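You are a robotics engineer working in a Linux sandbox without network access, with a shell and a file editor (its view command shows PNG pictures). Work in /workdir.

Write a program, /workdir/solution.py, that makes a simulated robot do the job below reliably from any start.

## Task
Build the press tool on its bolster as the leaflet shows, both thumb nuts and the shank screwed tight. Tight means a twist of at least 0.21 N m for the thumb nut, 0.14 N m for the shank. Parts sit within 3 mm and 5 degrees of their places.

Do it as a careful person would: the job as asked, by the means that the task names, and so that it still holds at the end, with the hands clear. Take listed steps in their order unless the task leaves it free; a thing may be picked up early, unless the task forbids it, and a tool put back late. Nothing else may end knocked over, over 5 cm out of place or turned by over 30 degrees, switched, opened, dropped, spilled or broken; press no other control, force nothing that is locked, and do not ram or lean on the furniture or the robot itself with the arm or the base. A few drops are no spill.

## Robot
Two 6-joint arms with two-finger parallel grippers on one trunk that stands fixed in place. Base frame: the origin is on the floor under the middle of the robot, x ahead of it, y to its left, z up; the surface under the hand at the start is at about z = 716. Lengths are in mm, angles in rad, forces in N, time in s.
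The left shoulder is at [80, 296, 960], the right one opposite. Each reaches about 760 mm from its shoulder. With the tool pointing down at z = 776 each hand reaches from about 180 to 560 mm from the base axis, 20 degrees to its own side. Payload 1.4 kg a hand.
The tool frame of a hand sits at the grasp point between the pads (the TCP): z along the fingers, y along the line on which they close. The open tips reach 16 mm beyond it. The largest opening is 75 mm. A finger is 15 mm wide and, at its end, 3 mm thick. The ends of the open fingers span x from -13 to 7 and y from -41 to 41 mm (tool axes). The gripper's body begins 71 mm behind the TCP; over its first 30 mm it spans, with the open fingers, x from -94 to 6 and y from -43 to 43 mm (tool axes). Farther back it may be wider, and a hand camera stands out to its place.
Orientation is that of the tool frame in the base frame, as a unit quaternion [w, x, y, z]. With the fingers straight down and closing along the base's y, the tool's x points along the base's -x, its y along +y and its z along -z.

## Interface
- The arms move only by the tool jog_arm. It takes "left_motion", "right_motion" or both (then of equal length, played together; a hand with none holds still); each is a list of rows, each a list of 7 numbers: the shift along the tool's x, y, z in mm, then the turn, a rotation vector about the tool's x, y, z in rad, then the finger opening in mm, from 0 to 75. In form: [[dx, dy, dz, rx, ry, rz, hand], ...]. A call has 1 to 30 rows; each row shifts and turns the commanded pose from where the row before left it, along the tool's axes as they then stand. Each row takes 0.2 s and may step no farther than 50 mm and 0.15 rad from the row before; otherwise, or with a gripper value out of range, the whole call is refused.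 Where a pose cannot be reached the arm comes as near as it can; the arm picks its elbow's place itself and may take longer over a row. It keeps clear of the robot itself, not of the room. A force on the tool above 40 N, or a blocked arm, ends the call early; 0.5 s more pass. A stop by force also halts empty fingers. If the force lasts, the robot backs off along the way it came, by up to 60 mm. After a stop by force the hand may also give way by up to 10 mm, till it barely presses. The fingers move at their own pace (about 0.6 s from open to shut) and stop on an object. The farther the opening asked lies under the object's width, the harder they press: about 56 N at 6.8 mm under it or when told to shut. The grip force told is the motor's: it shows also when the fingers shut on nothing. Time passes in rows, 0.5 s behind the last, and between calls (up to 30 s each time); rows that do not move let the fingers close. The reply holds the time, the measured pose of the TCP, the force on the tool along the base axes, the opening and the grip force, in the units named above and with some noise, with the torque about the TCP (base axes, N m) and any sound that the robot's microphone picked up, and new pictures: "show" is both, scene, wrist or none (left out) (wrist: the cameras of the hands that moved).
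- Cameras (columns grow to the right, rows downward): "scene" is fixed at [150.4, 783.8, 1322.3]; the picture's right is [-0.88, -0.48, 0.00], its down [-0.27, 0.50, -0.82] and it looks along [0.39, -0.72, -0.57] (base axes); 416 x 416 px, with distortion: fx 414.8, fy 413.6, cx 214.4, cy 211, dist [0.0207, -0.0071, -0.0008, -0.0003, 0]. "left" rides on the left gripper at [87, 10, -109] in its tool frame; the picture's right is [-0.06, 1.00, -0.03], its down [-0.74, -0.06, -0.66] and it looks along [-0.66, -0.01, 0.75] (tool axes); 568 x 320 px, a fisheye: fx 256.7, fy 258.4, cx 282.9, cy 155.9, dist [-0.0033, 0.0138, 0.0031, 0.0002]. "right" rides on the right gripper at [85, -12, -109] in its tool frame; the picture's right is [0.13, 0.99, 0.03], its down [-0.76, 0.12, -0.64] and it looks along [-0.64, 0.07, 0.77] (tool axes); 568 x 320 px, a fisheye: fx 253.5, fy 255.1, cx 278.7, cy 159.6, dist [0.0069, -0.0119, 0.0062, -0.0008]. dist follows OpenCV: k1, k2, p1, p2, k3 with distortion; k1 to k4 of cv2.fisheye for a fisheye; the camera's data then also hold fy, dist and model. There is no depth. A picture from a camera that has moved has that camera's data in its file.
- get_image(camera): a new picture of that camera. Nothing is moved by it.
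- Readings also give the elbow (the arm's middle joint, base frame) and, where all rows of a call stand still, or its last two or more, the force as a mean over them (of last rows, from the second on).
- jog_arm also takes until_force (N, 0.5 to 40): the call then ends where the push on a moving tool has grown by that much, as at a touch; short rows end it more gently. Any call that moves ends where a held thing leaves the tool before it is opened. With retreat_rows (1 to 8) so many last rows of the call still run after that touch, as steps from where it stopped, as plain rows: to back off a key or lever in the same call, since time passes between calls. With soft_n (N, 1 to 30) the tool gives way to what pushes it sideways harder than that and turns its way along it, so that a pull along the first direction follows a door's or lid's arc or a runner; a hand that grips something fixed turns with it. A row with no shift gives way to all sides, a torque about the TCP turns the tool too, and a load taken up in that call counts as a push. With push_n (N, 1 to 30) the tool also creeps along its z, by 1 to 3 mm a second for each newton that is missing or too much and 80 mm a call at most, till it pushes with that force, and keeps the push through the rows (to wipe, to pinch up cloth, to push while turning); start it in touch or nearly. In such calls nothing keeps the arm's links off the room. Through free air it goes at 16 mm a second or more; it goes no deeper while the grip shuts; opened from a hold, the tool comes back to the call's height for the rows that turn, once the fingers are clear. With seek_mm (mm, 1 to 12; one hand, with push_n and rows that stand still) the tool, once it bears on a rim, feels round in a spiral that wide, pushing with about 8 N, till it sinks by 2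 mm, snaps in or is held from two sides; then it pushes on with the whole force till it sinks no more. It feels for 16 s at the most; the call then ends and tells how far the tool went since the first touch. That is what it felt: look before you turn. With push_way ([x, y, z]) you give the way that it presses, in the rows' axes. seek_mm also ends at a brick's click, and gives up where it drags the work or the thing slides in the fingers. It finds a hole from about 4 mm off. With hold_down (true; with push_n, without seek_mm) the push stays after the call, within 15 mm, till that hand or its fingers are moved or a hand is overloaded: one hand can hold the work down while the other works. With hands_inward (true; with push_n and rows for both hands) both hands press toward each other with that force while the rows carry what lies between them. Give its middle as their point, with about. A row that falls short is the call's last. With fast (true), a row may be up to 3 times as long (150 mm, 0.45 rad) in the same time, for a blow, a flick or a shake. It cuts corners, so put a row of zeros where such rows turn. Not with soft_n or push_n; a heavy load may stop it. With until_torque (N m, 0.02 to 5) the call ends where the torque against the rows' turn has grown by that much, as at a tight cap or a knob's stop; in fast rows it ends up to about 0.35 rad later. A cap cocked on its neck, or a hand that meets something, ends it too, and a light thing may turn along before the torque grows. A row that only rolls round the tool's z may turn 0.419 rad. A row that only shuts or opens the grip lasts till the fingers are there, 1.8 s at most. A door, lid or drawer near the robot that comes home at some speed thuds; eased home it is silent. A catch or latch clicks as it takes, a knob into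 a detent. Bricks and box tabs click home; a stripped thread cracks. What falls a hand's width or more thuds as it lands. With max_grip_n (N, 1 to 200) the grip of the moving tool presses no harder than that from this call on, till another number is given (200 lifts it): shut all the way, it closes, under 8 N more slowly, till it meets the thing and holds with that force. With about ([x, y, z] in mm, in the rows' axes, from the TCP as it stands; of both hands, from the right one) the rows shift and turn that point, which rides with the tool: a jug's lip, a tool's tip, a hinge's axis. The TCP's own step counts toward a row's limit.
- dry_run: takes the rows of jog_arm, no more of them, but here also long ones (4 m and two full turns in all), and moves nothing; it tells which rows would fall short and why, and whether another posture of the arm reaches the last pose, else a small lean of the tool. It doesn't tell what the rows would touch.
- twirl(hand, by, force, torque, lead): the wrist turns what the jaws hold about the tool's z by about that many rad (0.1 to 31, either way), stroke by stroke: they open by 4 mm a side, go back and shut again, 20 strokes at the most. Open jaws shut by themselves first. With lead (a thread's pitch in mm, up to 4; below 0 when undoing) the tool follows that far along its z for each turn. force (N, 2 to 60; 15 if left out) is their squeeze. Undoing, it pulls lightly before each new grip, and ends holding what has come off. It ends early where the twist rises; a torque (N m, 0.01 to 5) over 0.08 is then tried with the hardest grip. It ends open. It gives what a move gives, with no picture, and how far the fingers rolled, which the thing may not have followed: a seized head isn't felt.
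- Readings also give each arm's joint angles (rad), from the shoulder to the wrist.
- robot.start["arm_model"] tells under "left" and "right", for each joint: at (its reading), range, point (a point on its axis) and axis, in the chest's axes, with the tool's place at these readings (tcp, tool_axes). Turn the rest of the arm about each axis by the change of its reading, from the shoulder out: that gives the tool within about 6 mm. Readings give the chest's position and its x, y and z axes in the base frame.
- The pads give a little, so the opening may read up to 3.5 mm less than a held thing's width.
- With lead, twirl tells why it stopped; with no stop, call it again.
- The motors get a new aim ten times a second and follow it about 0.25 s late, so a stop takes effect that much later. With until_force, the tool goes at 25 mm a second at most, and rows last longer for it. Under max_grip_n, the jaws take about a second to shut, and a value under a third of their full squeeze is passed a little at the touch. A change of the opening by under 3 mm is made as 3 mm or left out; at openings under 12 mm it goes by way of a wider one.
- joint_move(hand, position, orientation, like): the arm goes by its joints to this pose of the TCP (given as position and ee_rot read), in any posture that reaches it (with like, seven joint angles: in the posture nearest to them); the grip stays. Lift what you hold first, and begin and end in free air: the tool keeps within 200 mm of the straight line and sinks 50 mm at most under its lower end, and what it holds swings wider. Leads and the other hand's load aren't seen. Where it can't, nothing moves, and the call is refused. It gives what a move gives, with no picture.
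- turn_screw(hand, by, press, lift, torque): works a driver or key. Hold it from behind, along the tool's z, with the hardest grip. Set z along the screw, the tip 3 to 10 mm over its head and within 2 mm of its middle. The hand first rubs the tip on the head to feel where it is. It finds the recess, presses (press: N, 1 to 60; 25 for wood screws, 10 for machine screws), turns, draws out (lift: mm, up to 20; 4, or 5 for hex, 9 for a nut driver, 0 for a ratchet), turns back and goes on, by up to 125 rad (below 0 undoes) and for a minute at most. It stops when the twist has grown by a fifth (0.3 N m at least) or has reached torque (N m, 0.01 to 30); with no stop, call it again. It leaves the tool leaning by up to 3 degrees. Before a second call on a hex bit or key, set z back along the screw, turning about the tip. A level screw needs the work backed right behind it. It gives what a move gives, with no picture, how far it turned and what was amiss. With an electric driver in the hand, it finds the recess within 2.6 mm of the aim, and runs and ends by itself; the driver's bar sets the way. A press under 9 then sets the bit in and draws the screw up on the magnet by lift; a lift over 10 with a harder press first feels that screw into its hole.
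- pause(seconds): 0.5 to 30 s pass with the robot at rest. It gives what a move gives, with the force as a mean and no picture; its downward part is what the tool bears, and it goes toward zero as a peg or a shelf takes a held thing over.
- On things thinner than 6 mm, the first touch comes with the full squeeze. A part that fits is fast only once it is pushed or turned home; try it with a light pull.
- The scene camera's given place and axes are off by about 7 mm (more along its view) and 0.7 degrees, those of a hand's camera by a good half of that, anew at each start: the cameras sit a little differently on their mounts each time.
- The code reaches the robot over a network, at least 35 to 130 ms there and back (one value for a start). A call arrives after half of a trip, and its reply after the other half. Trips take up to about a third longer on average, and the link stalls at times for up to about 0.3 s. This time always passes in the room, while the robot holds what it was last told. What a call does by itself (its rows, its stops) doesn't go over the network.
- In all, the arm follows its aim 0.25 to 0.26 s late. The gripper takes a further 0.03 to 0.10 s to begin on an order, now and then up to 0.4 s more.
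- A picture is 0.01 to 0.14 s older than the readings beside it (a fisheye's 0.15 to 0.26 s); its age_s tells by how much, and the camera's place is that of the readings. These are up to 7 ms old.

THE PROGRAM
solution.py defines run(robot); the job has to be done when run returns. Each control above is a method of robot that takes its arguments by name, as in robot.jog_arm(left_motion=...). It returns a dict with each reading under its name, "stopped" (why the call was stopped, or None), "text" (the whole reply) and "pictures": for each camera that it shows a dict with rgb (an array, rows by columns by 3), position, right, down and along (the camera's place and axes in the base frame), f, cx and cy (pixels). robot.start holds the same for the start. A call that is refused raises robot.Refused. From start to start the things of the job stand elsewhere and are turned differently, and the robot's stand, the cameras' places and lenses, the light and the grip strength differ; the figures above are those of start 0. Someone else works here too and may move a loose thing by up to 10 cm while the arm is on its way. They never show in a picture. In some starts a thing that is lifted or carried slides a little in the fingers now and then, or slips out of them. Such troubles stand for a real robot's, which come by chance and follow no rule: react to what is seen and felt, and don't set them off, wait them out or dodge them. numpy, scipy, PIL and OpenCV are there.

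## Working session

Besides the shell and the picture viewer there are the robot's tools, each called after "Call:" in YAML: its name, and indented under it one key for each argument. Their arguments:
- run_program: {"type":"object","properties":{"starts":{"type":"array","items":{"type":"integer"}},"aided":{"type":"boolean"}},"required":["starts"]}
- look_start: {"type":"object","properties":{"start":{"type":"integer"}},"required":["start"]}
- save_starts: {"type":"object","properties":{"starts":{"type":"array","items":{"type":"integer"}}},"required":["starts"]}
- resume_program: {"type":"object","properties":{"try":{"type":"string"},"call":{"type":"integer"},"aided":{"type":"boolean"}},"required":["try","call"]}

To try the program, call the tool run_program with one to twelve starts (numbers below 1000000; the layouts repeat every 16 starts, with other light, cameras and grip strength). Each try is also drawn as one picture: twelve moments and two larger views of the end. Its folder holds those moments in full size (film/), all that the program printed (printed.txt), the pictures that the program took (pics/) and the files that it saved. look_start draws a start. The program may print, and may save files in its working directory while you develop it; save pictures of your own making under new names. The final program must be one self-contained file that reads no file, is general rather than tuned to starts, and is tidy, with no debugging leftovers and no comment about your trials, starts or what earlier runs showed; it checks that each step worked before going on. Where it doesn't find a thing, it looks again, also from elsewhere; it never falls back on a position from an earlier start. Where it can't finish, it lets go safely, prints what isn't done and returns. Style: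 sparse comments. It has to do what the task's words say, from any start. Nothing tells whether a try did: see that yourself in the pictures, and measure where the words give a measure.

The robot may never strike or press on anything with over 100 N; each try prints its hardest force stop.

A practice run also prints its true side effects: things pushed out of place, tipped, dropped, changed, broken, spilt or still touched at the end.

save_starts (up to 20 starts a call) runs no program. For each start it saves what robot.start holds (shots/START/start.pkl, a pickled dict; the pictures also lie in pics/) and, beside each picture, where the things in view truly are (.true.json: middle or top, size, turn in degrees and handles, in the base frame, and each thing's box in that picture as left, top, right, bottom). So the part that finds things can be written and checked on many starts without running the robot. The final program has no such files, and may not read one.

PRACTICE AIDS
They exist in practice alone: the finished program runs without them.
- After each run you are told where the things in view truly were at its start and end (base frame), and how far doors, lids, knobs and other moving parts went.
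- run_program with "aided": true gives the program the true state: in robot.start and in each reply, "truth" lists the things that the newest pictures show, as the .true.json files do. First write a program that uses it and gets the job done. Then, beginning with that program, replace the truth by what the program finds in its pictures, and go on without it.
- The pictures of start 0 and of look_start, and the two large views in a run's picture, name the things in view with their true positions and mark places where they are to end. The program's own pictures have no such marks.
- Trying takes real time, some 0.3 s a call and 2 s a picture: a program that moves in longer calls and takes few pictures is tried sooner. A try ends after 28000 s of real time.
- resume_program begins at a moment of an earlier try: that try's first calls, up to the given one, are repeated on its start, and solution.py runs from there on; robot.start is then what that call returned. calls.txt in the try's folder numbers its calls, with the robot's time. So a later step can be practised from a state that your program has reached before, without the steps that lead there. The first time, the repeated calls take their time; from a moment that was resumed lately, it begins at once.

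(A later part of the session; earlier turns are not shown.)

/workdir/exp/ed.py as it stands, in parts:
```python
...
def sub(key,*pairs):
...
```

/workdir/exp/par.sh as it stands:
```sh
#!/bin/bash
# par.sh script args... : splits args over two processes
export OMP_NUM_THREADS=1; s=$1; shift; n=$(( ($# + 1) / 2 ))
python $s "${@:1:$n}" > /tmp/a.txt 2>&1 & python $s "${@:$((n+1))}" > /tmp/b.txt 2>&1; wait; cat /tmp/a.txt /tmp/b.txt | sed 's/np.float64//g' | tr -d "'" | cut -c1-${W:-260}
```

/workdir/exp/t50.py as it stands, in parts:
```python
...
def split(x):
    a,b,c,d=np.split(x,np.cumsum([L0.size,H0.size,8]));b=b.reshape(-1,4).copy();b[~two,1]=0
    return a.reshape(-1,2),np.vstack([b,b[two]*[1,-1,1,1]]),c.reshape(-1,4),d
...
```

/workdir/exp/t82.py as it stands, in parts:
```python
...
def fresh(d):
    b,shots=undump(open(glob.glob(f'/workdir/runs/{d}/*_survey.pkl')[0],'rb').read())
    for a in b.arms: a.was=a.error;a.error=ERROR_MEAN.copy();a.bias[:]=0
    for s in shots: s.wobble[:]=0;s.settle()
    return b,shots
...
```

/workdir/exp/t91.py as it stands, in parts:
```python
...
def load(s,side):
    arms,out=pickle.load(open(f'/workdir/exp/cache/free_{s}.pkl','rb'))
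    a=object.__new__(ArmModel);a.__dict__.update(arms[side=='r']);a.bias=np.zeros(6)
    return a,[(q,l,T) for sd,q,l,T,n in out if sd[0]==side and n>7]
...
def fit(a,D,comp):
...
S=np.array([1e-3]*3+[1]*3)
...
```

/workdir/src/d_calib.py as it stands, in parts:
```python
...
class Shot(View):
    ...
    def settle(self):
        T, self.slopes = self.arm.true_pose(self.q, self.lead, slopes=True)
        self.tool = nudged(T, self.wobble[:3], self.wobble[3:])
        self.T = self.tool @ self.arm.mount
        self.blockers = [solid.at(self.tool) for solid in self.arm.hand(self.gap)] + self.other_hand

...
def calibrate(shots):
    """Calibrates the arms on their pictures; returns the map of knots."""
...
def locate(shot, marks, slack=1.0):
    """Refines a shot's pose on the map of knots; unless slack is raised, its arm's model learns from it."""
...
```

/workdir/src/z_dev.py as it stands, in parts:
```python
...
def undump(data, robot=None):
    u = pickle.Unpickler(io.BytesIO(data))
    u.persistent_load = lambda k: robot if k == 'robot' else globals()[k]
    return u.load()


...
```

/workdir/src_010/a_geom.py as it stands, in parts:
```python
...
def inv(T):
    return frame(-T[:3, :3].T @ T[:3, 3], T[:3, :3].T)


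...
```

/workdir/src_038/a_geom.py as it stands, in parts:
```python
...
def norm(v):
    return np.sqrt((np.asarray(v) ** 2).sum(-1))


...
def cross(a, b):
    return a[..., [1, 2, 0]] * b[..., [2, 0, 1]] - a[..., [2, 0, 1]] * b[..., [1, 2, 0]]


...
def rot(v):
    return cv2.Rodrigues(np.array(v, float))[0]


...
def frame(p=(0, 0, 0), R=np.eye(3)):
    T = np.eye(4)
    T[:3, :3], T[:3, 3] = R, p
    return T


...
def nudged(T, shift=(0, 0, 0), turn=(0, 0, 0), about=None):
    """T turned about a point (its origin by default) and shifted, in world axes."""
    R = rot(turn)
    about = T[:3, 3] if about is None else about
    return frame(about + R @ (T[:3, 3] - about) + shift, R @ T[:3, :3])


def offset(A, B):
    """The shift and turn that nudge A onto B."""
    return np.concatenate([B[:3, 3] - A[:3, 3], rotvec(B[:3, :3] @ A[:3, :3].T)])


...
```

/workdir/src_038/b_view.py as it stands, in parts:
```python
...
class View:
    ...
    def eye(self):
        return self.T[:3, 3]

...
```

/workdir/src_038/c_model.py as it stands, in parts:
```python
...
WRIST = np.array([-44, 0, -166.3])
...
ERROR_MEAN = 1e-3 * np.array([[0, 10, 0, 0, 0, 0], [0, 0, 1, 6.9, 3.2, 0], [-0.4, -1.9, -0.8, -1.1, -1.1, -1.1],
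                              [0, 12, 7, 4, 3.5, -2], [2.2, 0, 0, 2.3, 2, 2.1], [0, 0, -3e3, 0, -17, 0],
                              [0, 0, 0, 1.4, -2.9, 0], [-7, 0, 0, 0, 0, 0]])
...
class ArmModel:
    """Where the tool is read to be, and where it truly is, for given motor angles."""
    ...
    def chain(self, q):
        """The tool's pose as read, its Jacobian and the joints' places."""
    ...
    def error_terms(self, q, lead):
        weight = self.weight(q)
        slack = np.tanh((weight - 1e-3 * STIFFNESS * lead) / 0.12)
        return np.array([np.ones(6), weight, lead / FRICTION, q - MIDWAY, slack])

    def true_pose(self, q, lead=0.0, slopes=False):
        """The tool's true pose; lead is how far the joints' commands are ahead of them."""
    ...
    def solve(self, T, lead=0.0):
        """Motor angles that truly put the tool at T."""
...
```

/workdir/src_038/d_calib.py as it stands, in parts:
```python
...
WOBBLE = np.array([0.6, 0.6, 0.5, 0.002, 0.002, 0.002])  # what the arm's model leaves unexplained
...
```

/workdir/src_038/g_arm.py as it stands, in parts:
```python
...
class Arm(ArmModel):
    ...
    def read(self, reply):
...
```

```bash
cd /workdir/exp && export OMP_NUM_THREADS=1 && cat > t92.py <<'E'
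exec(open('/workdir/exp/t91.py').read().split('if __name__')[0])
for s in sys.argv[1:]:
    a,D=load(s[:-1],s[-1]);c,x,r=fit(a,D,cart);print(s,round(c),x[:6]*1e3,x[6:12])
    # joint-space difference by exact IK, after taking the common model off
    rows=[]
    for (q,l,T) in D:
        a.error=ERROR_MEAN.copy();a.error[7]=0;a.error[5,2]=x[11]+x[8]
        P=a.true_pose(q,l);e=offset(P,T)
        try: dq=(a.solve(T,l)-q)*1e3
        except Trouble: dq=0*q
        rows.append((q[2],f'{P[:3,3].round()} q1 {q[0]:.2f} q3 {q[2]:.2f} dp {e[:3]} {norm(e[:3]):.1f} in tool {e[:3]@P[:3,:3]} |dr| {norm(e[3:])*1e3:.0f} dq {dq.round()}'))
    for _,t in sorted(rows): print('  ',t)
E
python t92.py 208r 250l 195l
```

```text
208r 1238 [ -7.1 -74.9 -61.8 253.  -12.4  18.2] [ 21.   -1.3 -39.9   0.1  -0.   -4.4]
   [ 523. -401.  116.] q1 -0.13 q3 0.68 dp [-18.8   0.   40. ] 44.2 in tool [ 15.   10.4 -40.3] |dr| 124 dq [-0.  0.  0.  0.  0. -0.]
   [ 518. -218.  112.] q1 0.19 q3 0.73 dp [-14.4  -7.7  41.5] 44.6 in tool [  9.9 -13.  -41.5] |dr| 119 dq [0. 0. 0. 0. 0. 0.]
   [468. -48. 117.] q1 0.55 q3 0.76 dp [ -8.  -15.9  41.9] 45.5 in tool [  8.7 -10.2 -43.5] |dr| 114 dq [0. 0. 0. 0. 0. 0.]
   [472. -69. 116.] q1 0.42 q3 0.90 dp [ -6.7 -11.9  43.6] 45.7 in tool [  1.2  -9.  -44.8] |dr| 117 dq [0. 0. 0. 0. 0. 0.]
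   [391.  -0. 115.] q1 0.83 q3 0.94 dp [  7.  -21.6  47.6] 52.7 in tool [ 21.8 -15.  -45.6] |dr| 95 dq [ -49.  133. -424.  383.  -11.  -29.]
   [ 485. -518.  122.] q1 -0.48 q3 0.97 dp [-6.7 11.6 38.4] 40.7 in tool [  4.3   5.1 -40.2] |dr| 117 dq [   7.  159. -445.  400.  -16.   38.]
   [ 407. -163.  135.] q1 0.37 q3 1.10 dp [ -2.4 -10.1  51.3] 52.3 in tool [ 14.6  -8.  -49.6] |dr| 107 dq [ -29.  117. -372.  360.  -11.   -4.]
   [ 384. -480.  124.] q1 -0.46 q3 1.13 dp [-1.8  9.8 49.9] 50.9 in tool [ 10.9  14.3 -47.6] |dr| 115 dq [   7.  109. -349.  351.  -27.   30.]
   [ 266. -563.  120.] q1 -0.92 q3 1.27 dp [15.3 17.7 51.8] 56.8 in tool [ 21.5  22.1 -47.8] |dr| 117 dq [  42.   68. -269.  311.  -44.   59.]
   [ 389. -329.  113.] q1 -0.17 q3 1.39 dp [ 2.3  3.7 52.2] 52.4 in tool [ 12.   -6.4 -50.6] |dr| 108 dq [  -2.   72. -284.  316.  -26.   19.]
   [270. -40. 115.] q1 0.67 q3 1.40 dp [  9.2 -14.1  57.3] 59.7 in tool [ 17.5  -9.3 -56.3] |dr| 110 dq [ -48.   38. -242.  320.    5.  -24.]
   [ 380. -119.  118.] q1 0.40 q3 1.62 dp [ 2.9 -9.9 46.2] 47.4 in tool [ -9.2  -5.1 -46.2] |dr| 104 dq [ -37.   51. -249.  299.  -19.  -14.]
   [ 249. -419.  124.] q1 -0.47 q3 1.75 dp [10.4  9.2 57.2] 58.9 in tool [ 21.   12.1 -53.7] |dr| 106 dq [  23.   30. -220.  294.  -40.   34.]
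   [ 252. -226.  126.] q1 0.37 q3 1.81 dp [ 7.4 -7.6 59.5] 60.4 in tool [ 24.7 -15.8 -52.8] |dr| 102 dq [ -41.   13. -204.  289.    4.  -14.]
250l 180 [-22.9 -21.4   5.8 -77.9  -3.8  17.3] [-13.8  -9.5  -6.8  -0.1  -0.   -0.8]
   [512. 398. 150.] q1 -0.13 q3 0.68 dp [ 0.5  2.7 -3.5] 4.5 in tool [1.2 2.4 3.6] |dr| 73 dq [  -6.  -85.  167. -141.    5.   37.]
   [522. 217. 151.] q1 0.20 q3 0.70 dp [ 6.1 -2.  -2.1] 6.7 in tool [-5.6 -2.8  2.5] |dr| 82 dq [  -1.  -74.  142. -133.    2.   43.]
   [467.  41. 155.] q1 0.56 q3 0.77 dp [ 4.6 -8.7 -0.6] 9.9 in tool [-8.1 -5.3  1.9] |dr| 74 dq [   7.  -49.   94. -109.    2.   44.]
   [473.  71. 151.] q1 0.41 q3 0.88 dp [ 4.3 -6.1 -2.3] 7.9 in tool [-1.6 -7.1  3.1] |dr| 81 dq [   6.  -69.  135. -139.    2.   48.]
   [391.  -1. 150.] q1 0.83 q3 0.94 dp [ -0.2 -13.2  -3.2] 13.6 in tool [-13.1  -2.8   2.3] |dr| 75 dq [ 15. -22.  45. -83.  -1.  53.]
   [481. 517. 157.] q1 -0.48 q3 0.98 dp [-6.3  6.5  3.3] 9.6 in tool [ 0.   9.  -3.4] |dr| 77 dq [ -20.  -98.  163. -132.    1.   17.]
   [399. 168. 177.] q1 0.37 q3 1.11 dp [ 0.1 -8.7 -5.7] 10.4 in tool [-4.6 -8.   4.9] |dr| 77 dq [  14.  -56.   97. -108.   -4.   52.]
   [380. 479. 161.] q1 -0.45 q3 1.12 dp [-6.3  2.4 -4.3] 8.0 in tool [5.3 3.  5.2] |dr| 82 dq [ -14.  -92.  154. -134.    7.   25.]
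   [264. 560. 154.] q1 -0.92 q3 1.28 dp [-12.2   6.3  -4.5] 14.5 in tool [-0.4 13.7  4.6] |dr| 86 dq [ -37.  -81.  123. -119.   10.    4.]
   [392. 333. 151.] q1 -0.18 q3 1.38 dp [-0.9 -0.1 -4.8] 4.9 in tool [-0.3 -0.3  4.8] |dr| 86 dq [  -3.  -76.  117. -116.    1.   38.]
   [266.  39. 148.] q1 0.68 q3 1.41 dp [  1.1 -12.7  -8. ] 15.0 in tool [ -5.7 -11.8   7.4] |dr| 77 dq [  16.  -33.   59. -112.  -11.   60.]
   [382. 119. 157.] q1 0.40 q3 1.62 dp [  3.9 -10.1  -0.2] 10.8 in tool [ 4.5 -9.8  0.2] |dr| 82 dq [ 19. -41.  60. -90.   2.  61.]
   [246. 426. 157.] q1 -0.49 q3 1.76 dp [-3.9 -0.4 -9.7] 10.5 in tool [-1.3  0.8 10.4] |dr| 82 dq [ -11.  -57.   87. -101.    2.   28.]
   [256. 226. 159.] q1 0.38 q3 1.81 dp [ -1.5 -10.4  -9.9] 14.4 in tool [ -5.3 -11.6   6.7] |dr| 81 dq [ 21. -36.  53. -85. -20.  59.]
195l 208 [ -2.6 -14.6 -13.6  99.4  -4.7  33. ] [ 13.2   1.4 -18.7   0.1   0.   -2.1]
   [512. 397. 139.] q1 -0.13 q3 0.71 dp [-6.3 -1.2 11.3] 13.0 in tool [  4.5  -4.9 -11.2] |dr| 76 dq [  -2.  154. -334.  249.   -3.   33.]
   [518. 215. 135.] q1 0.20 q3 0.73 dp [-4.6  3.8  9.7] 11.4 in tool [ 3.4  5.2 -9.5] |dr| 75 dq [ -11.  132. -285.  221.   -7.   26.]
   [466.  46. 142.] q1 0.55 q3 0.78 dp [ 1.2  9.  10.7] 14.0 in tool [  1.8   8.5 -11. ] |dr| 72 dq [ -21.  128. -282.  219.   -7.   11.]
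   [474.  70. 139.] q1 0.41 q3 0.89 dp [ 1.7  6.7 11.4] 13.3 in tool [ -4.3   4.3 -11.9] |dr| 72 dq [ -17.   92. -211.  181.   -3.   19.]
   [390.  -1. 139.] q1 0.83 q3 0.94 dp [ 4.2 12.  12.2] 17.6 in tool [ 11.6   7.3 -11.1] |dr| 68 dq [ -27.   60. -149.  148.   -2.    9.]
   [482. 518. 146.] q1 -0.48 q3 0.97 dp [ 2.4 -6.8 10.6] 12.8 in tool [  0.3  -6.8 -10.9] |dr| 70 dq [  10.   90. -205.  177.   -3.   47.]
   [400. 167. 162.] q1 0.37 q3 1.10 dp [ 1.2  5.5 16.1] 17.0 in tool [  4.1   5.5 -15.6] |dr| 69 dq [ -17.   66. -156.  151.    0.   16.]
   [383. 477. 148.] q1 -0.45 q3 1.13 dp [ 2.7 -5.3 17. ] 18.0 in tool [  0.6  -6.9 -16.6] |dr| 73 dq [   8.   73. -172.  162.   -7.   44.]
   [265. 563. 144.] q1 -0.92 q3 1.27 dp [ 8.3 -9.2 18.6] 22.3 in tool [  8.6 -11.8 -16.9] |dr| 75 dq [  23.   41. -115.  138.  -13.   60.]
   [389. 331. 137.] q1 -0.17 q3 1.38 dp [ 3.6 -2.2 16.9] 17.4 in tool [  3.   -0.7 -17.2] |dr| 72 dq [   2.   55. -137.  144.   -4.   40.]
   [266.  42. 136.] q1 0.67 q3 1.42 dp [ 5.9  7.3 18. ] 20.3 in tool [  3.2   6.1 -19.1] |dr| 80 dq [ -26.   36. -105.  141.    9.    7.]
   [380. 119. 142.] q1 0.40 q3 1.61 dp [ 3.1  5.3 11.9] 13.4 in tool [ -6.    1.6 -11.8] |dr| 72 dq [ -20.   43. -106.  126.   -6.   17.]
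   [250. 419. 146.] q1 -0.47 q3 1.76 dp [ 5.8 -4.  20.3] 21.4 in tool [  5.8  -5.5 -19.9] |dr| 71 dq [  10.   37. -104.  131.  -14.   44.]
   [256. 227. 147.] q1 0.37 q3 1.80 dp [ 4.9  4.1 20.6] 21.6 in tool [  6.6   7.8 -19. ] |dr| 71 dq [-23.  31. -95. 127.   9.  16.]
```

```bash
cd /workdir/exp && export OMP_NUM_THREADS=1 && cat > t93.py <<'E'
exec(open('/workdir/exp/t91.py').read().split('if __name__')[0])
def capped(cap,order,lam=0.0,soft=0):
    def f(a,q,d,c):
        J=a.chain(q)[1]*S[:,None]
        dq=J.T@solve(J@J.T+lam**2*np.eye(6),np.r_[c,0,0,0]*S);n=np.linalg.norm(dq,order)/cap+1e-9
        return a.chain(q+d+dq*(np.tanh(n)/n if soft else 1/max(1,n)))[0]
    return f
H={f'{o}:{c}{"s"*s}':capped(c,o,soft=s) for o,c,s in[(2,.1,0),(2,.15,0),(2,.2,0),(2,.3,0),(np.inf,.08,0),(np.inf,.12,0),(np.inf,.16,0),(np.inf,.2,0),(2,.15,1)]}
if __name__=='__main__':
  for s in sys.argv[1:]:
    a,D=load(s[:-1],s[-1]);print(s,len(D),{k:round(fit(a,D,f)[0]) for k,f in H.items()},flush=True)
E
time ./par.sh t93.py 208r 224r 250l 195l 200r 198r 205r 220l 219r 206l
```

```text
208r 14 {2:0.1: 610, 2:0.15: 434, 2:0.2: 325, 2:0.3: 285, inf:0.08: 590, inf:0.12: 443, inf:0.16: 319, inf:0.2: 270, 2:0.15s: 428}
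224r 13 {2:0.1: 444, 2:0.15: 295, 2:0.2: 217, 2:0.3: 211, inf:0.08: 389, inf:0.12: 297, inf:0.16: 219, inf:0.2: 191, 2:0.15s: 280}
250l 14 {2:0.1: 131, 2:0.15: 131, 2:0.2: 153, 2:0.3: 180, inf:0.08: 131, inf:0.12: 132, inf:0.16: 153, inf:0.2: 162, 2:0.15s: 143}
195l 14 {2:0.1: 93, 2:0.15: 63, 2:0.2: 48, 2:0.3: 44, inf:0.08: 92, inf:0.12: 63, inf:0.16: 48, inf:0.2: 43, 2:0.15s: 111}
200r 14 {2:0.1: 120, 2:0.15: 90, 2:0.2: 76, 2:0.3: 77, inf:0.08: 120, inf:0.12: 91, inf:0.16: 77, inf:0.2: 74, 2:0.15s: 132}
198r 14 {2:0.1: 63, 2:0.15: 60, 2:0.2: 63, 2:0.3: 141, inf:0.08: 63, inf:0.12: 60, inf:0.16: 63, inf:0.2: 72, 2:0.15s: 73}
205r 14 {2:0.1: 112, 2:0.15: 88, 2:0.2: 72, 2:0.3: 65, inf:0.08: 114, inf:0.12: 88, inf:0.16: 73, inf:0.2: 65, 2:0.15s: 108}
220l 14 {2:0.1: 92, 2:0.15: 72, 2:0.2: 63, 2:0.3: 69, inf:0.08: 93, inf:0.12: 72, inf:0.16: 63, inf:0.2: 64, 2:0.15s: 98}
219r 14 {2:0.1: 78, 2:0.15: 82, 2:0.2: 93, 2:0.3: 171, inf:0.08: 79, inf:0.12: 82, inf:0.16: 93, inf:0.2: 120, 2:0.15s: 87}
206l 14 {2:0.1: 33, 2:0.15: 33, 2:0.2: 33, 2:0.3: 33, inf:0.08: 33, inf:0.12: 33, inf:0.16: 33, inf:0.2: 33, 2:0.15s: 34}
real	0m41.269s
user	1m9.485s
sys	0m0.245s
```

```bash
cd /workdir/exp && export OMP_NUM_THREADS=1 && cat > t94.py <<'E'
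exec(open('/workdir/exp/t91.py').read().split('if __name__')[0])
def step(a,q,c,cap,lam):
    J=a.chain(q)[1]*S[:,None]
    dq=J.T@solve(J@J.T+lam**2*np.eye(6),np.r_[c,0,0,0]*S);return dq/max(1,abs(dq).max()/cap)
def inverse(cap,lam):
    def f(a,q,d,c):
        p=q
        for _ in range(3): p=q+step(a,p,c,cap,lam)
        return a.chain(p+d)[0]
    return f
def forward(cap,lam): return lambda a,q,d,c:a.chain(q+d+step(a,q,c,cap,lam))[0]
def cartcap(cap,soft,joint=0):
    def f(a,q,d,c):
        R,J,_=a.chain(q);T=a.chain(q+d)[0];e=T[:3,3]-R[:3,3];n=norm(e)/cap+1e-9;k=(np.tanh(n)/n if soft else 1/max(1,n))-1
        if joint: return nudged(a.chain(q+d+step(a,q,e*k,9,0.01))[0],c*0.2)
        return nudged(T,e*k+c*0.2)
    return f
H={'i.15':inverse(.15,0),'i.25':inverse(.25,0),'i9d.03':inverse(9,.03),'f.2d.03':forward(.2,.03),'c10':cartcap(10,0),'c15':cartcap(15,0),'c20':cartcap(20,0),'c15s':cartcap(15,1),'c15j':cartcap(15,0,1)}
if __name__=='__main__':
  for s in sys.argv[1:]:
    a,D=load(s[:-1],s[-1]);print(s,len(D),{k:round(fit(a,D,f)[0]) for k,f in H.items()},flush=True)
E
time ./par.sh t94.py 208r 224r 250l 195l 200r 198r
```

```text
208r 14 {i.15: 428, i.25: 372, i9d.03: 819, f.2d.03: 276, c10: 7582, c15: 3763, c20: 2328, c15s: 4060, c15j: 2210}
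224r 13 {i.15: 268, i.25: 588, i9d.03: 637, f.2d.03: 213, c10: 6929, c15: 3098, c20: 1904, c15s: 4484, c15j: 1888}
250l 14 {i.15: 151, i.25: 164, i9d.03: 160, f.2d.03: 151, c10: 470, c15: 205, c20: 187, c15s: 316, c15j: 205}
195l 14 {i.15: 72, i.25: 84, i9d.03: 63, f.2d.03: 59, c10: 762, c15: 275, c20: 215, c15s: 459, c15j: 277}
200r 14 {i.15: 94, i.25: 95, i9d.03: 80, f.2d.03: 87, c10: 753, c15: 297, c20: 226, c15s: 557, c15j: 294}
198r 14 {i.15: 74, i.25: 116, i9d.03: 116, f.2d.03: 117, c10: 195, c15: 144, c20: 141, c15s: 181, c15j: 144}
real	0m35.673s
user	0m56.090s
sys	0m0.283s
```

```bash
cd /workdir/exp && export OMP_NUM_THREADS=1 && cat > t95.py <<'E'
exec(open('/workdir/exp/t94.py').read().split('if __name__==')[0])
for s in sys.argv[1:]:
    a,D=load(s[:-1],s[-1]);c,x,r=fit(a,D,forward(.2,0));print(s,round(c),round((r**2).sum()),'off',x[:6]*1e3,'c',x[6:9],'base',x[9:12],x[12:14]*1e3,'wt',x[14:20]*1e3,'gear',x[20:]*1e3)
    for k in np.argsort([q[2] for q,l,T in D]):
        q,l,T=D[k];print('  ',q.round(2).tolist(),(l*1e3).round()[1:4],r[k]*[.5,.5,.7,3,3,3],(step(a,q,x[6:9],9,0)*1e3).round()[2])
E
python t95.py 208r 250l
```

```text
208r 270 262 off [ -8.5   8.4  25.7  76.4 -13.3  16.9] c [30.9 -1.5  3.3] base [-1.9 -0.2  0.9] [ 6.6 -9.3] wt [ 0.  -0.3  0.3  3.6 -0.4  0. ] gear [ 1.6  9.9 -3.1 -1.   1.7  0.2]
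   [-0.13, 1.04, 0.68, 1.42, 1.61, -0.83] [ 26. -14.  50.] [-2.  -2.3 -0.7 -1.7  8.6 -5.4] -544.0
   [0.19, 1.0, 0.73, 1.34, 1.69, 0.28] [-32.  -0. -10.] [ 0.1 -1.5 -1.3 -1.4  4.9 -8.1] -466.0
   [0.55, 0.98, 0.76, 1.26, 1.57, 0.04] [-43.  19. -22.] [ 0.9 -0.2 -0.4  1.1  1.1 -2.1] -380.0
   [0.42, 0.92, 0.9, 1.24, 1.49, 0.82] [ 25. -16. -10.] [-0.3 -0.1  0.2 -2.7  4.6 -3.9] -329.0
   [0.83, 0.9, 0.94, 1.28, 1.66, -0.57] [ 26. -21. -10.] [ 1.7  2.   2.1  8.1 -9.5  5. ] -220.0
   [-0.48, 0.86, 0.97, 1.1, 1.61, 0.21] [ 23. -12. -11.] [-0.2 -0.1 -0.1 -4.9  1.6 -4.4] -299.0
   [0.37, 0.78, 1.1, 1.43, 1.56, -0.03] [-36.  20.  43.] [-0.2 -0.1  0.6 -2.7 -1.9  0.6] -255.0
   [-0.46, 0.8, 1.13, 1.43, 1.57, -0.44] [ 22. -16.  25.] [-0.5 -0.1  0.8  0.9 -0.5 -0.1] -252.0
   [-0.92, 0.74, 1.27, 1.42, 1.56, 0.09] [ 29. -26.  22.] [ 2.5 -0.  -0.1  1.2 -5.5  1.6] -155.0
   [-0.17, 0.69, 1.39, 1.36, 1.59, 0.72] [-34.  13. -15.] [ 0.1  0.9 -0.4  0.3 -0.5  0.8] -216.0
   [0.67, 0.73, 1.4, 1.35, 1.24, 0.53] [ 26. -17.  -9.] [-1.2 -0.5  1.  -8.2 -4.5  3.5] -173.0
   [0.4, 0.48, 1.62, 1.04, 1.56, 1.2] [-34.  18. -15.] [-1.7  2.  -0.7 -1.   0.7  1.8] -164.0
   [-0.47, 0.52, 1.75, 1.37, 1.65, -0.15] [ 19. -18.  18.] [ 1.9  0.3 -0.6  4.3 -4.7  2.7] -158.0
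   [0.37, 0.49, 1.81, 1.38, 1.61, 0.14] [-20.   0.   6.] [-1.1 -0.2 -0.3 -4.8  0.3  2.9] -153.0
250l 162 141 off [-22.7 -11.5  -2.8 -68.8  -3.5  17.5] c [-17.1  -2.5   1. ] base [ 2.1 -6.8 -9.3] [5.7 4. ] wt [ 0.  -0.   1.  -0.8  1.6 -0. ] gear [-0.2  7.5 -0.7  3.9 -9.6  1. ]
   [-0.13, 1.04, 0.68, 1.45, 1.61, -0.83] [ 24. -17.  12.] [-1.8 -0.2 -1.  -2.7 10.4  3.8] 284.0
   [0.2, 1.02, 0.7, 1.35, 1.69, 0.29] [-45.  28. -18.] [ 2.2  0.   0.4 -1.3 -2.3  3.5] 254.0
   [0.56, 0.97, 0.77, 1.24, 1.57, 0.05] [-35.   6.  -3.] [ 1.6 -0.3  0.7 -2.2  2.1 -2.8] 178.0
   [0.41, 0.93, 0.88, 1.25, 1.49, 0.82] [ 21.  -7. -17.] [ 1.2 -0.1 -1.1 -2.9 -3.7  2. ] 168.0
   [0.83, 0.9, 0.94, 1.28, 1.68, -0.57] [ 23. -18.  -9.] [-1.7  0.6 -0.1  0.8  2.3 -2.3] 98.0
   [-0.48, 0.85, 0.98, 1.11, 1.62, 0.21] [ 31. -23. -18.] [-0.8 -0.5  1.1 -4.6  2.3 -2.9] 161.0
   [0.37, 0.77, 1.11, 1.46, 1.57, -0.03] [-31.  14.  10.] [-0.7 -0.8  0.3  0.1 -1.2 -2.1] 125.0
   [-0.45, 0.81, 1.12, 1.45, 1.58, -0.45] [17. -7.  2.] [-0.1 -0.4  0.2  1.2  0.2 -2.8] 138.0
   [-0.92, 0.75, 1.28, 1.42, 1.55, 0.09] [ 27. -32.  18.] [-0.5  0.5  0.3  1.7 -1.2 -1.8] 88.0
   [-0.18, 0.69, 1.38, 1.35, 1.59, 0.71] [-32.  17. -11.] [ 0.2  0.5  0.7  4.3 -4.1 -0.8] 115.0
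   [0.68, 0.73, 1.41, 1.34, 1.24, 0.54] [ 28. -33.   2.] [ 0.1  0.5 -0.9 -2.5 -3.5  3.3] 82.0
   [0.4, 0.48, 1.62, 1.04, 1.56, 1.2] [-28.  18. -11.] [-0.6 -0.5 -0.2  2.8 -1.   1. ] 80.0
   [-0.49, 0.53, 1.76, 1.36, 1.67, -0.16] [12.  8. -3.] [ 1.3 -0.4 -0.9 -0.8  3.4 -4.2] 86.0
   [0.38, 0.49, 1.81, 1.36, 1.63, 0.15] [-21.  -2.  25.] [-0.1  0.5  0.5  1.4 -0.2  0.4] 76.0
```

```bash
cd /workdir/exp && export OMP_NUM_THREADS=1 && cp -r ../src ../src_m0 && cat > t96.py <<'E'
exec(open('/workdir/exp/t82.py').read().split('if __name')[0])
np.set_printoptions(precision=1)
old_pose,old_mean,old_spread=ArmModel.true_pose,ERROR_MEAN,ERROR_SPREAD
CFG=types.SimpleNamespace(cap=.17,tie=0)
def true_pose(self, q, lead=0.0, slopes=False):
        terms = self.error_terms(q, lead)
        base, flange, stretch, c = self.error[5:]
        tie=np.zeros((3,6));tie[0]=np.array([0,100,330,230,0,0])*CFG.tie
        A=inv(self.chain(q)[1])[:,:3];dq=A@(c[:3]+tie@(self.error[0]-ERROR_MEAN[0]));k=abs(dq).argmax();s=CFG.cap/max(CFG.cap,abs(dq[k]))
        T, J, pivots = self.chain(q + (self.error[:5] * terms).sum(0)+s*dq)
        by_stretch = np.kron(np.eye(6, 3), (T[:3, 3] - self.base - 300 * X)[:2])
        T = nudged(T, base[:3] + by_stretch[:3] @ stretch, base[3:], pivots[0]) @ frame(flange[:3], rot(flange[3:]))
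        if not slopes:
            return nudged(T, self.bias[:3], self.bias[3:])
        if s<1: A=s*(A-np.outer(dq,A[k])/dq[k])
        by_base = np.eye(6)
        by_base[:3, 3:] = cross(np.eye(3), T[:3, 3] - pivots[0]).T
        M=np.hstack([*(J * term for term in terms), by_base, np.kron(np.eye(2), T[:3, :3]), by_stretch,J@A,np.zeros((6,3))]);M[:,:6]+=J@A@tie
        return T, M
def setup(cfg):
    global ERROR_MEAN,ERROR_SPREAD
    if cfg is None: ArmModel.true_pose,ERROR_MEAN,ERROR_SPREAD=old_pose,old_mean,old_spread;return
    CFG.cap,CFG.tie,st=cfg;ArmModel.true_pose=true_pose
    ERROR_MEAN=np.vstack([old_mean,np.zeros(6)]);ERROR_MEAN[7,0]=-.002
    ERROR_SPREAD=np.vstack([old_spread,[4 if CFG.tie else 14,8,8,1,1,1]]);ERROR_SPREAD[7,0]=st;ERROR_SPREAD[5,:2]=2
CFGS=eval(os.environ.get('C','[None,(.17,0,.004),(.17,1,.004)]'))
if __name__=='__main__':
 for d in sys.argv[1:]:
    later=[]
    for f in sorted(glob.glob(f'/workdir/runs/{d}/*_confirm.pkl')+glob.glob(f'/workdir/runs/{d}/*_sight.pkl')[::5][:25]):
        x=undump(open(f,'rb').read())[0]
        for s in (x if isinstance(x,list) else [x]):
            if len(s.knots)>=9: s.rgb=None;later.append(s)
    b,shots=fresh(d);out=[]
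    for cfg in CFGS:
        setup(cfg)
        for a in b.arms: a.error=ERROR_MEAN.copy()
        for s in shots: s.wobble[:]=0;s.settle()
        marks=calibrate(shots);W=[]
        for s in later:
            s.arm=b.arms[s.arm.side=='right'];s.wobble=np.zeros(6);s.settle()
            if locate(s,marks,4)>=7: W.append(norm(s.wobble[:3]))
        out.append(f'| {sum(norm(s.wobble/WOBBLE)**2 for s in shots):4.0f} n{len(W):2d} {np.percentile(W,[50,90,100])}'+(f' c {np.array([a.error[8,0] for a in b.arms])}' if cfg and os.environ.get('V') else ''))
    print(d[9:],*out,flush=True)
E
time V=1 ./par.sh t96.py 038_start240 035_start224 038_start250 035_start227 038_start248 035_start230 035_start237 038_start252 035_start235 038_start242 035_start233 038_start245
```

```text
240 |  129 n41 [1.4 8.5 9.3] |   86 n40 [2.  4.2 6. ] c [-11.6  24.9] |   90 n41 [1.9 5.1 6.1] c [-0.7 -2. ]
224 |  104 n41 [1.  7.5 9.2] |   77 n41 [1.4 3.2 4.2] c [-10.7  24.8] |   78 n41 [1.4 3.2 4.3] c [-1.2 -2.6]
250 |   64 n28 [1.6 2.5 3.4] |   52 n28 [1.1 2.2 3.4] c [-17.4  -1.7] |   52 n28 [1.1 2.2 3.4] c [-1.2  0. ]
227 |   72 n25 [1.8 2.8 4.8] |   30 n27 [1.2 1.9 2.7] c [14.6  4.7] |   30 n27 [1.2 1.9 2.7] c [-0.7  0.2]
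248 |   77 n40 [1.7 3.3 3.7] |   25 n40 [1.  1.8 2.5] c [ 0.1 13.7] |   25 n40 [1.  1.8 2.5] c [ 0.7 -1.3]
230 |   53 n30 [1.  1.7 4. ] |   27 n30 [1.  1.5 4.7] c [ -1.4 -17.4] |   27 n30 [1.  1.5 4.7] c [-0.3 -2.7]
237 |  110 n41 [2.  3.7 5.3] |   46 n41 [1.5 3.  5.4] c [-2.1 16.3] |   47 n41 [1.4 3.  5.5] c [-0.5  1.5]
252 |   68 n45 [1.6 2.9 7.3] |   20 n45 [1.2 2.  4. ] c [13. -9.] |   20 n45 [1.2 2.  4. ] c [-0.6 -0.9]
235 |   58 n30 [1.6 4.2 6.5] |   43 n30 [1.6 4.3 6.8] c [  7.7 -15. ] |   43 n30 [1.6 4.3 6.9] c [ 0.3 -0.1]
242 |   23 n17 [1.6 2.9 3.2] |   22 n17 [1.4 2.9 3.3] c [-13.9   4.8] |   22 n17 [1.4 2.9 3.3] c [-0.1  0.3]
233 |   53 n48 [1.3 1.8 3.1] |   19 n48 [0.9 2.5 3.2] c [13.4 12.2] |   19 n48 [0.9 2.5 3.2] c [1.3 1.1]
245 |   43 n34 [1.1 2.2 2.9] |   43 n34 [1.2 2.2 2.9] c [ 4.7 -3.2] |   43 n34 [1.1 2.2 2.9] c [ 0.1 -0.2]
real	0m44.453s
user	1m16.704s
sys	0m0.948s
```

```bash
cd /workdir/exp && export OMP_NUM_THREADS=1 && time C="[(.12,0,.004),(.15,0,.004),(.2,0,.004),(.25,0,.004),(.17,0,.01)]" ./par.sh t96.py 038_start240 035_start224 038_start250 035_start227 038_start248 035_start230 035_start237 038_start252 035_start235 038_start242
```

```text
240 |   95 n40 [1.5 4.2 7.3] |   88 n40 [2.  4.2 6.4] |   89 n40 [2.1 4.1 5.5] |  120 n41 [2.3 3.4 4.2] |   85 n41 [1.9 4.5 5.4]
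224 |   82 n40 [1.1 3.4 5.9] |   78 n41 [1.2 2.8 4.8] |   79 n41 [1.5 2.7 3.6] |  105 n41 [1.3 2.8 4.8] |   70 n41 [1.5 3.1 4. ]
250 |   46 n28 [1.  1.9 3. ] |   49 n28 [1.  2.2 3.3] |   54 n28 [1.2 1.9 3.1] |   57 n28 [1.3 2.  3.2] |   52 n28 [1.1 2.2 3.5]
227 |   32 n27 [1.5 2.3 2.7] |   30 n27 [1.3 1.9 2.7] |   30 n27 [1.1 1.9 2.7] |   30 n27 [1.1 1.9 2.8] |   30 n27 [1.2 2.  2.7]
248 |   30 n40 [1.4 1.9 2.5] |   26 n40 [1.1 1.8 2.5] |   23 n40 [1.  1.8 2.6] |   22 n40 [1.  1.8 2.6] |   25 n40 [1.  1.7 2.5]
230 |   25 n30 [0.9 1.5 4.4] |   26 n30 [0.9 1.5 4.9] |   28 n30 [1.  1.5 5.1] |   30 n30 [1.  1.4 6.5] |   27 n30 [1.  1.5 4.7]
237 |   48 n41 [1.3 3.  5.4] |   47 n41 [1.5 3.  5.4] |   46 n41 [1.4 3.  5.4] |   48 n41 [1.4 3.  5.4] |   46 n41 [1.4 3.  5.4]
252 |   23 n45 [1.2 1.9 4.4] |   21 n45 [1.2 1.9 4.2] |   23 n45 [1.4 2.2 4. ] |   22 n45 [1.4 1.9 3.8] |   20 n45 [1.2 2.  4. ]
235 |   41 n30 [1.7 4.1 7. ] |   42 n30 [1.6 4.3 6.8] |   44 n30 [1.7 4.2 6.9] |   47 n30 [1.8 4.1 6.9] |   43 n30 [1.7 4.3 6.9]
242 |   21 n17 [1.4 2.9 3.1] |   21 n17 [1.4 2.9 3.2] |   22 n17 [1.4 2.9 3.4] |   24 n17 [1.5 2.8 3.6] |   22 n17 [1.4 2.9 3.3]
real	0m56.758s
user	1m44.300s
sys	0m0.495s
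```

```bash
cd /workdir/exp && export OMP_NUM_THREADS=1 && cat > e81.py <<'E'
from ed import sub
sub('c','# Rows: joint offset…\n# A finger','''# Rows: joint offset, give under weight, give under drive, gear error, slack, base pose, flange pose, stretch,
# and a shift of the tool that holds as far as no joint has to turn by more than TAKE_UP for it.
TAKE_UP = 0.17
ERROR_MEAN = 1e-3 * np.array([[0, 10, 0, 0, 0, 0], [0, 0, 1, 6.9, 3.2, 0], [-0.4, -1.9, -0.8, -1.1, -1.1, -1.1],
                              [0, 11, 6.5, 4.5, 2.5, -2], [2.2, 0, 0, 2.3, 2, 2.1], [0, 0, -3e3, 0, -17, 0],
                              [0, 0, 0, 1.4, -2.9, 0], [-2, 0, 0, 0, 0, 0], [0] * 6])
ERROR_SPREAD = 1e-3 * np.array([[25, 20, 20, 50, 35, 50], [0.1, 1.5, 2.5, 3, 2.5, 0.1], [0.3] * 6, [3, 8, 8, 6, 5, 2],
                                [0.6] * 6, [2e3, 2e3, 12e3, 10, 10, 1], [3e3, 3e3, 5e3, 8, 8, 8], [6, 2, 2, 3, 4, 2],
                                [14e3, 8e3, 8e3, 1, 1, 1]])
''',
'''    def true_pose(self, q, lead=0.0, slopes=False):''','''    def take_up(self, q):
        """The turns of the joints that shift the tool, and their slopes by that shift."""
        slopes = inv(self.chain(q)[1])
        turns = slopes @ self.error[8]
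        k = abs(turns).argmax()
        if abs(turns[k]) < TAKE_UP:
            return turns, slopes
        share = TAKE_UP / abs(turns[k])
        return share * turns, share * (slopes - np.outer(turns, slopes[k]) / turns[k])

    def true_pose(self, q, lead=0.0, slopes=False):''',
'''        terms = self.error_terms(q, lead)
        T, J, pivots = self.chain(q + (self.error[:5] * terms).sum(0))
        base, flange, stretch = self.error[5:]''','''        terms, (turns, by_shift) = self.error_terms(q, lead), self.take_up(q)
        T, J, pivots = self.chain(q + turns + (self.error[:5] * terms).sum(0))
        base, flange, stretch = self.error[5:8]''',
'''        return T, np.hstack([*(J * term for term in terms), by_base, np.kron(np.eye(2), T[:3, :3]), by_stretch])''',
'''        by_flange = np.kron(np.eye(2), T[:3, :3])
        return T, np.hstack([*(J * term for term in terms), by_base, by_flange, by_stretch, J @ by_shift])''',
'''        wrist = T[..., :3, :3] @ (WRIST''','''        q = self.ideal_postures(T)
        turns = q - self.ideal_postures(frame(-self.error[8, :3]) @ T)
        return q - self.error[0] - turns / np.maximum(1, abs(turns).max(-1, keepdims=True) / TAKE_UP)

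    def ideal_postures(self, T):
        wrist = T[..., :3, :3] @ (WRIST''',
'way * np.arctan2(*across[:2])], -1) - self.error[0]','way * np.arctan2(*across[:2])], -1)',
'''            miss, J = offset(self.true_pose(q, lead), T) * scale, self.chain(q)[1] * scale[:, None]
            if norm(miss) < 0.05:
                return q
''','''            miss = offset(self.true_pose(q, lead), T) * scale
            if norm(miss) < 0.05:
                return q
            J = self.chain(q + self.take_up(q)[0] / 2)[1] * scale[:, None]
''')
E
python e81.py; grep -n "leeway\|postures\|\.error\|balls(" ../src/[d-k]*.py | cut -c8-170; sed -n 75,199p ../src/g_arm.py
```

```text
d_calib.py:115:        state = np.concatenate([(arm.error - ERROR_MEAN).ravel() for arm in arms]
d_calib.py:131:            arm.error += step[n * k:][:n].reshape(-1, 6)
d_calib.py:137:        arm.error_cov = covariance[n * k:, n * k:][:n, :n]
d_calib.py:160:    prior = inv(shot.slopes @ arm.error_cov @ shot.slopes.T + own)
d_calib.py:170:        gain = arm.error_cov @ shot.slopes.T @ prior
d_calib.py:172:        arm.error += learnt.reshape(-1, 6)
d_calib.py:173:        arm.error_cov = arm.error_cov - gain @ (inv(prior) - inv(J.T @ J + prior)) @ gain.T
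h_plan.py:13:    balls = arm.balls(q)
h_plan.py:21:    gaps = norm(arm.balls(q)[:, None] - arm.partner.balls(other_q)) - BALL_RADII - BALL_RADII[:, None]
h_plan.py:33:    room = trunk_room(arm, arm.postures(T))
h_plan.py:47:    return (norm(arm.balls(q)[:, None] - points).min(1) - BALL_RADII)[:len(LINK_BALLS)].min()
h_plan.py:66:        up = q + arm.postures(nudged(T, max(0, height - T[2, 3]) * Z + back * inward)) - arm.postures(T)
h_plan.py:96:    """A tool pose from which an arm sees, from the side, the part that the other holds; work lists that one's postures."""
h_plan.py:110:    postures = arm.postures(np.array(poses))
h_plan.py:112:        if (arm.leeway(postures[k]) > 0.12 and min(apart(arm, postures[k], q) for q in work) > berth
h_plan.py:114:                and min(apart(arm, q, worker.q) for q in np.linspace(arm.q, postures[k], 12)[1:]) > 0):
h_plan.py:186:            q = arm.postures(self.poses)
h_plan.py:187:            lifted = arm.postures(frame(max(28, 14 + part.shape.sag + max(seat.mouths, default=0)) * Z) @ self.poses)
h_plan.py:188:            leeway = np.minimum(arm.leeway(q), arm.leeway(lifted))
h_plan.py:193:                    + 3 * (0.3 - leeway).clip(0) + 1.5 * (1.25 - q[..., 2]).clip(0)
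h_plan.py:196:            costs.append(np.where((leeway > 0.06) & (low + self.poses[..., 2, 3] > 4), cost + seat.cost, np.inf))
h_plan.py:298:            return min(min(clearance(scene, arm, pose, 0), links_room(scene, arm, q)) for pose, q in zip(poses, postures))
h_plan.py:301:        postures = arm.postures(poses)
h_plan.py:302:        if arm.leeway(postures).min() > 0.06 and room(bench.only(fixed)) > 1:
i_hand.py:107:            post = lookout(self.bench, arm.partner, self.part, [arm.q, arm.postures(self.tool(seat, 0 * Z))])
j_screw.py:20:        free = [arm.leeway(q) > 0.25 and abs(q[5]) < 1.6 and arm.leeway(arm.postures(nudged(T, 50 * Z))) > 0
j_screw.py:22:                for q, T in zip(arm.postures(poses), poses)]
k_job.py:49:        return [T for T in poses if arm.leeway(arm.postures(T)) > 0.03]
k_job.py:210:            except (Trouble, ValueError, cv2.error) as trouble:
        steps = [step for command in commands for step in self.rows_to(command.clip(low, self.limits[1] - 0.01), pace)]
        rows = [step + [float(self.opening)] for step in still * wait + steps + still * rest]
        for k in range(0, len(rows), 30):
            reply = self.robot.jog_arm(**{self.side + "_motion": rows[k:k + 30]}, **options)
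            self.read(reply)
            if reply["stopped"] or "out of reach" in reply["text"]:
                self.command, self.synced = self.q.copy(), False
                for arm, obstacle in itertools.product((self, self.partner), self.berths):
                    arm.berths[obstacle] += 6 * (obstacle in reply["text"])
                raise Trouble(f"the {self.side} arm was stopped: {reply['stopped'] or 'out of reach'}")

    def sync(self):
        """Eases the joints by an absolute command, which ends any drift of the rows. Needs free air."""
        command = self.q + self.lead(self.q, IDLE)
        T = self.chain(command)[0]
        half = rotvec(T) / 2
        try:
            self.read(self.robot.joint_move(hand=self.side, position=(T[:3, 3] + BENCH_HEIGHT * Z).tolist(),
                                            orientation=[np.cos(norm(half)), *np.sin(norm(half)) * unit(half)],
                                            like=np.insert(command, 2, 0).tolist()))
            self.command, self.synced = command, True
        except self.robot.Refused:
            note("!! refused", sys.exc_info()[1])
            self.ease()

    def lead_terms(self, q, way):
        weight, load = self.weight(q), 1e3 * self.load * self.chain(q)[1][2] / STIFFNESS
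        return 1e-3 * np.array([way, way * abs(weight), weight, load, (1 + way) / 2, (1 - way) / 2]).T

    def lead(self, q, way):
        """How far ahead to command joints that go this way (-1 to 1)."""
        return (self.habit * self.lead_terms(q, way)).sum(1)

    def learn(self, way, goal):
        """Kalman update of the leads from how far the joints came to rest from their goal."""
        terms = self.lead_terms(goal, way) * ((way != 0) | (abs(goal - self.q) > 2.5 * SCATTER))[:, None]
        spread = np.einsum("jab,jb->ja", self.habit_cov, terms)
        gain = spread / ((spread * terms).sum(1) + SCATTER ** 2)[:, None]
        self.habit += gain * (goal - self.q).clip(-5 * SCATTER, 5 * SCATTER)[:, None]
        self.habit_cov -= gain[:, :, None] * spread[:, None]
        self.habit_cov[:, 4:, 4:] += 0.03 * LEAD_SPREAD[:, 4:, None] ** 2 * np.eye(2)

    def follow(self, path, rest=0, **options):
        commands = []
        for a, b in zip([self.q, *path], path):
            self.way = np.clip(self.way + (b - a) / 0.002, -1, 1)
            commands.append(b + self.lead(b, self.way))
        if norm(path[-1] - self.q) > 0.3:
            self.habit[:, 4:] = self.habit_cov[:, 4:] = self.habit_cov[:, :, 4:] = 0
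            self.habit_cov[:, 4:, 4:] = LEAD_SPREAD[:, 4:, None] ** 2 * np.eye(2)
        self.send(commands, rest, **options)

    def line(self, A, B, step):
        """Joint angles along the straight way from pose A to pose B."""
        move = offset(A, B)
        shares = np.linspace(0, 1, int(max(norm(move[:3]), 150 * norm(move[3:])) / step) + 2)[1:]
        return [self.solve(nudged(A, t * move[:3], t * move[3:])) for t in shares]

    def ease(self):
        self.send([self.q + self.lead(self.q, IDLE)])

    def trim(self, need):
        """Turns some joints by small angles, each with a run-up so that it slides to its goal."""
        moving, goal = need != 0, self.q + need
        back = APPROACH * np.minimum(APPROACH * need - RUN_UP, 0) * moving
        start = self.q + back
        commands = [start + self.lead(start, np.where(back, -APPROACH, IDLE))] * 2 * int(back.any())
        if back[1]:
            self.send(commands[:1])
            self.learn(np.sign(back), start)
            commands, goal[1] = [], max(goal[1], self.q[1])
        lead = self.lead(goal, np.where(moving, APPROACH, IDLE))
        commands += [0.3 * start + 0.7 * goal + lead] + [goal + lead] * 3
        self.way = np.where(moving, APPROACH, self.way)
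        self.send(commands + [goal + self.lead(goal, IDLE)])
        self.learn(APPROACH * moving, goal)
        note("    trim", (need * 1e3).round(), "left", ((goal - self.q) * 1e3).round())

    def reach(self, T, within, above=0.0, tries=6, turn=0.015):
        """Brings the tool to T, judged at the held part's foot; with above, to where a dip ends at T.

        The tolerance widens with the tries. Returns how far above or beside T something stops it, if anything does.
        """
        habit, gaps = (self.habit.copy(), self.habit_cov.copy()), [np.zeros(2)] * 2
        for attempt in range(2 * tries + 1):
            rates, weigh = self.rates(), np.diag(1 / np.array([*within, 0.018, 0.018, turn]))
            miss = offset(self.pose @ self.grasp, T @ self.grasp) + above * rates[:, 1] / rates[2, 1]
            gaps.append(np.array([-miss[2], norm(miss[:2])]))
            if any(np.min(gaps[-3:], 0) > np.maximum([1.25 * within[2] + 1.5, within[0] + 4], [0.6, 0.7] * gaps[-3])):
                self.habit, self.habit_cov = habit
                note("!! held up", np.array(gaps[2:])[:, 0], np.array(gaps[2:])[:, 1])
                return max(gaps[-1])
            if above:
                weigh[:2, 2] = -weigh[:2, :2] @ rates[:2, 1] / rates[2, 1]
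            miss, rates = weigh @ miss, weigh @ rates
            note("    reach", attempt, miss[:3] * within, miss[3:], norm(miss))
            if norm(miss) < max(1.25, 2.3 * attempt / tries) or attempt == 2 * tries:
                return 0.0
            choices = []
            for joints in np.array(list(itertools.product((0, 1), repeat=6)))[1:]:
                need = solve((rates * joints).T @ (rates * joints) + 50 * np.eye(6), (rates * joints).T @ miss)
                choices.append((norm(miss - rates @ need) ** 2 + ((rates * joints * SCATTER) ** 2).sum(), need * joints))
            self.trim(min(choices, key=lambda choice: choice[0])[1].clip(-0.12, 0.12))

    def dip(self, depth, force):
        """Lowers the tool by the shoulder alone, whose path friction cannot bend, and then presses."""
        rates, held = self.rates(), self.command.copy()
        shoulder = np.eye(6)[1]
        held[1] = (self.q + self.lead(self.q, APPROACH))[1]
        commands = [held - shoulder * d / rates[2, 1] for d in np.linspace(2, depth + 2, 2 + int(depth / 4))]
        self.send(commands + [commands[-1] - share * force * rates[2] / STIFFNESS for share in (0, 0.6, 1)])

    def grip(self, opening):
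        self.opening = min(opening, 75)
        self.send([], 1, max_grip_n=200)

    def picture(self):
        return self.robot.get_image(camera=self.side)["pictures"][self.side]

    def shoot(self):
        other, T = self.partner, self.partner.pose
        other_hand = [solid.at(T) for solid in other.hand(other.gap) + other.camera if not other.parked]
        return Shot(self.picture(), self, self.q, self.command - self.q, self.gap, other_hand)
```

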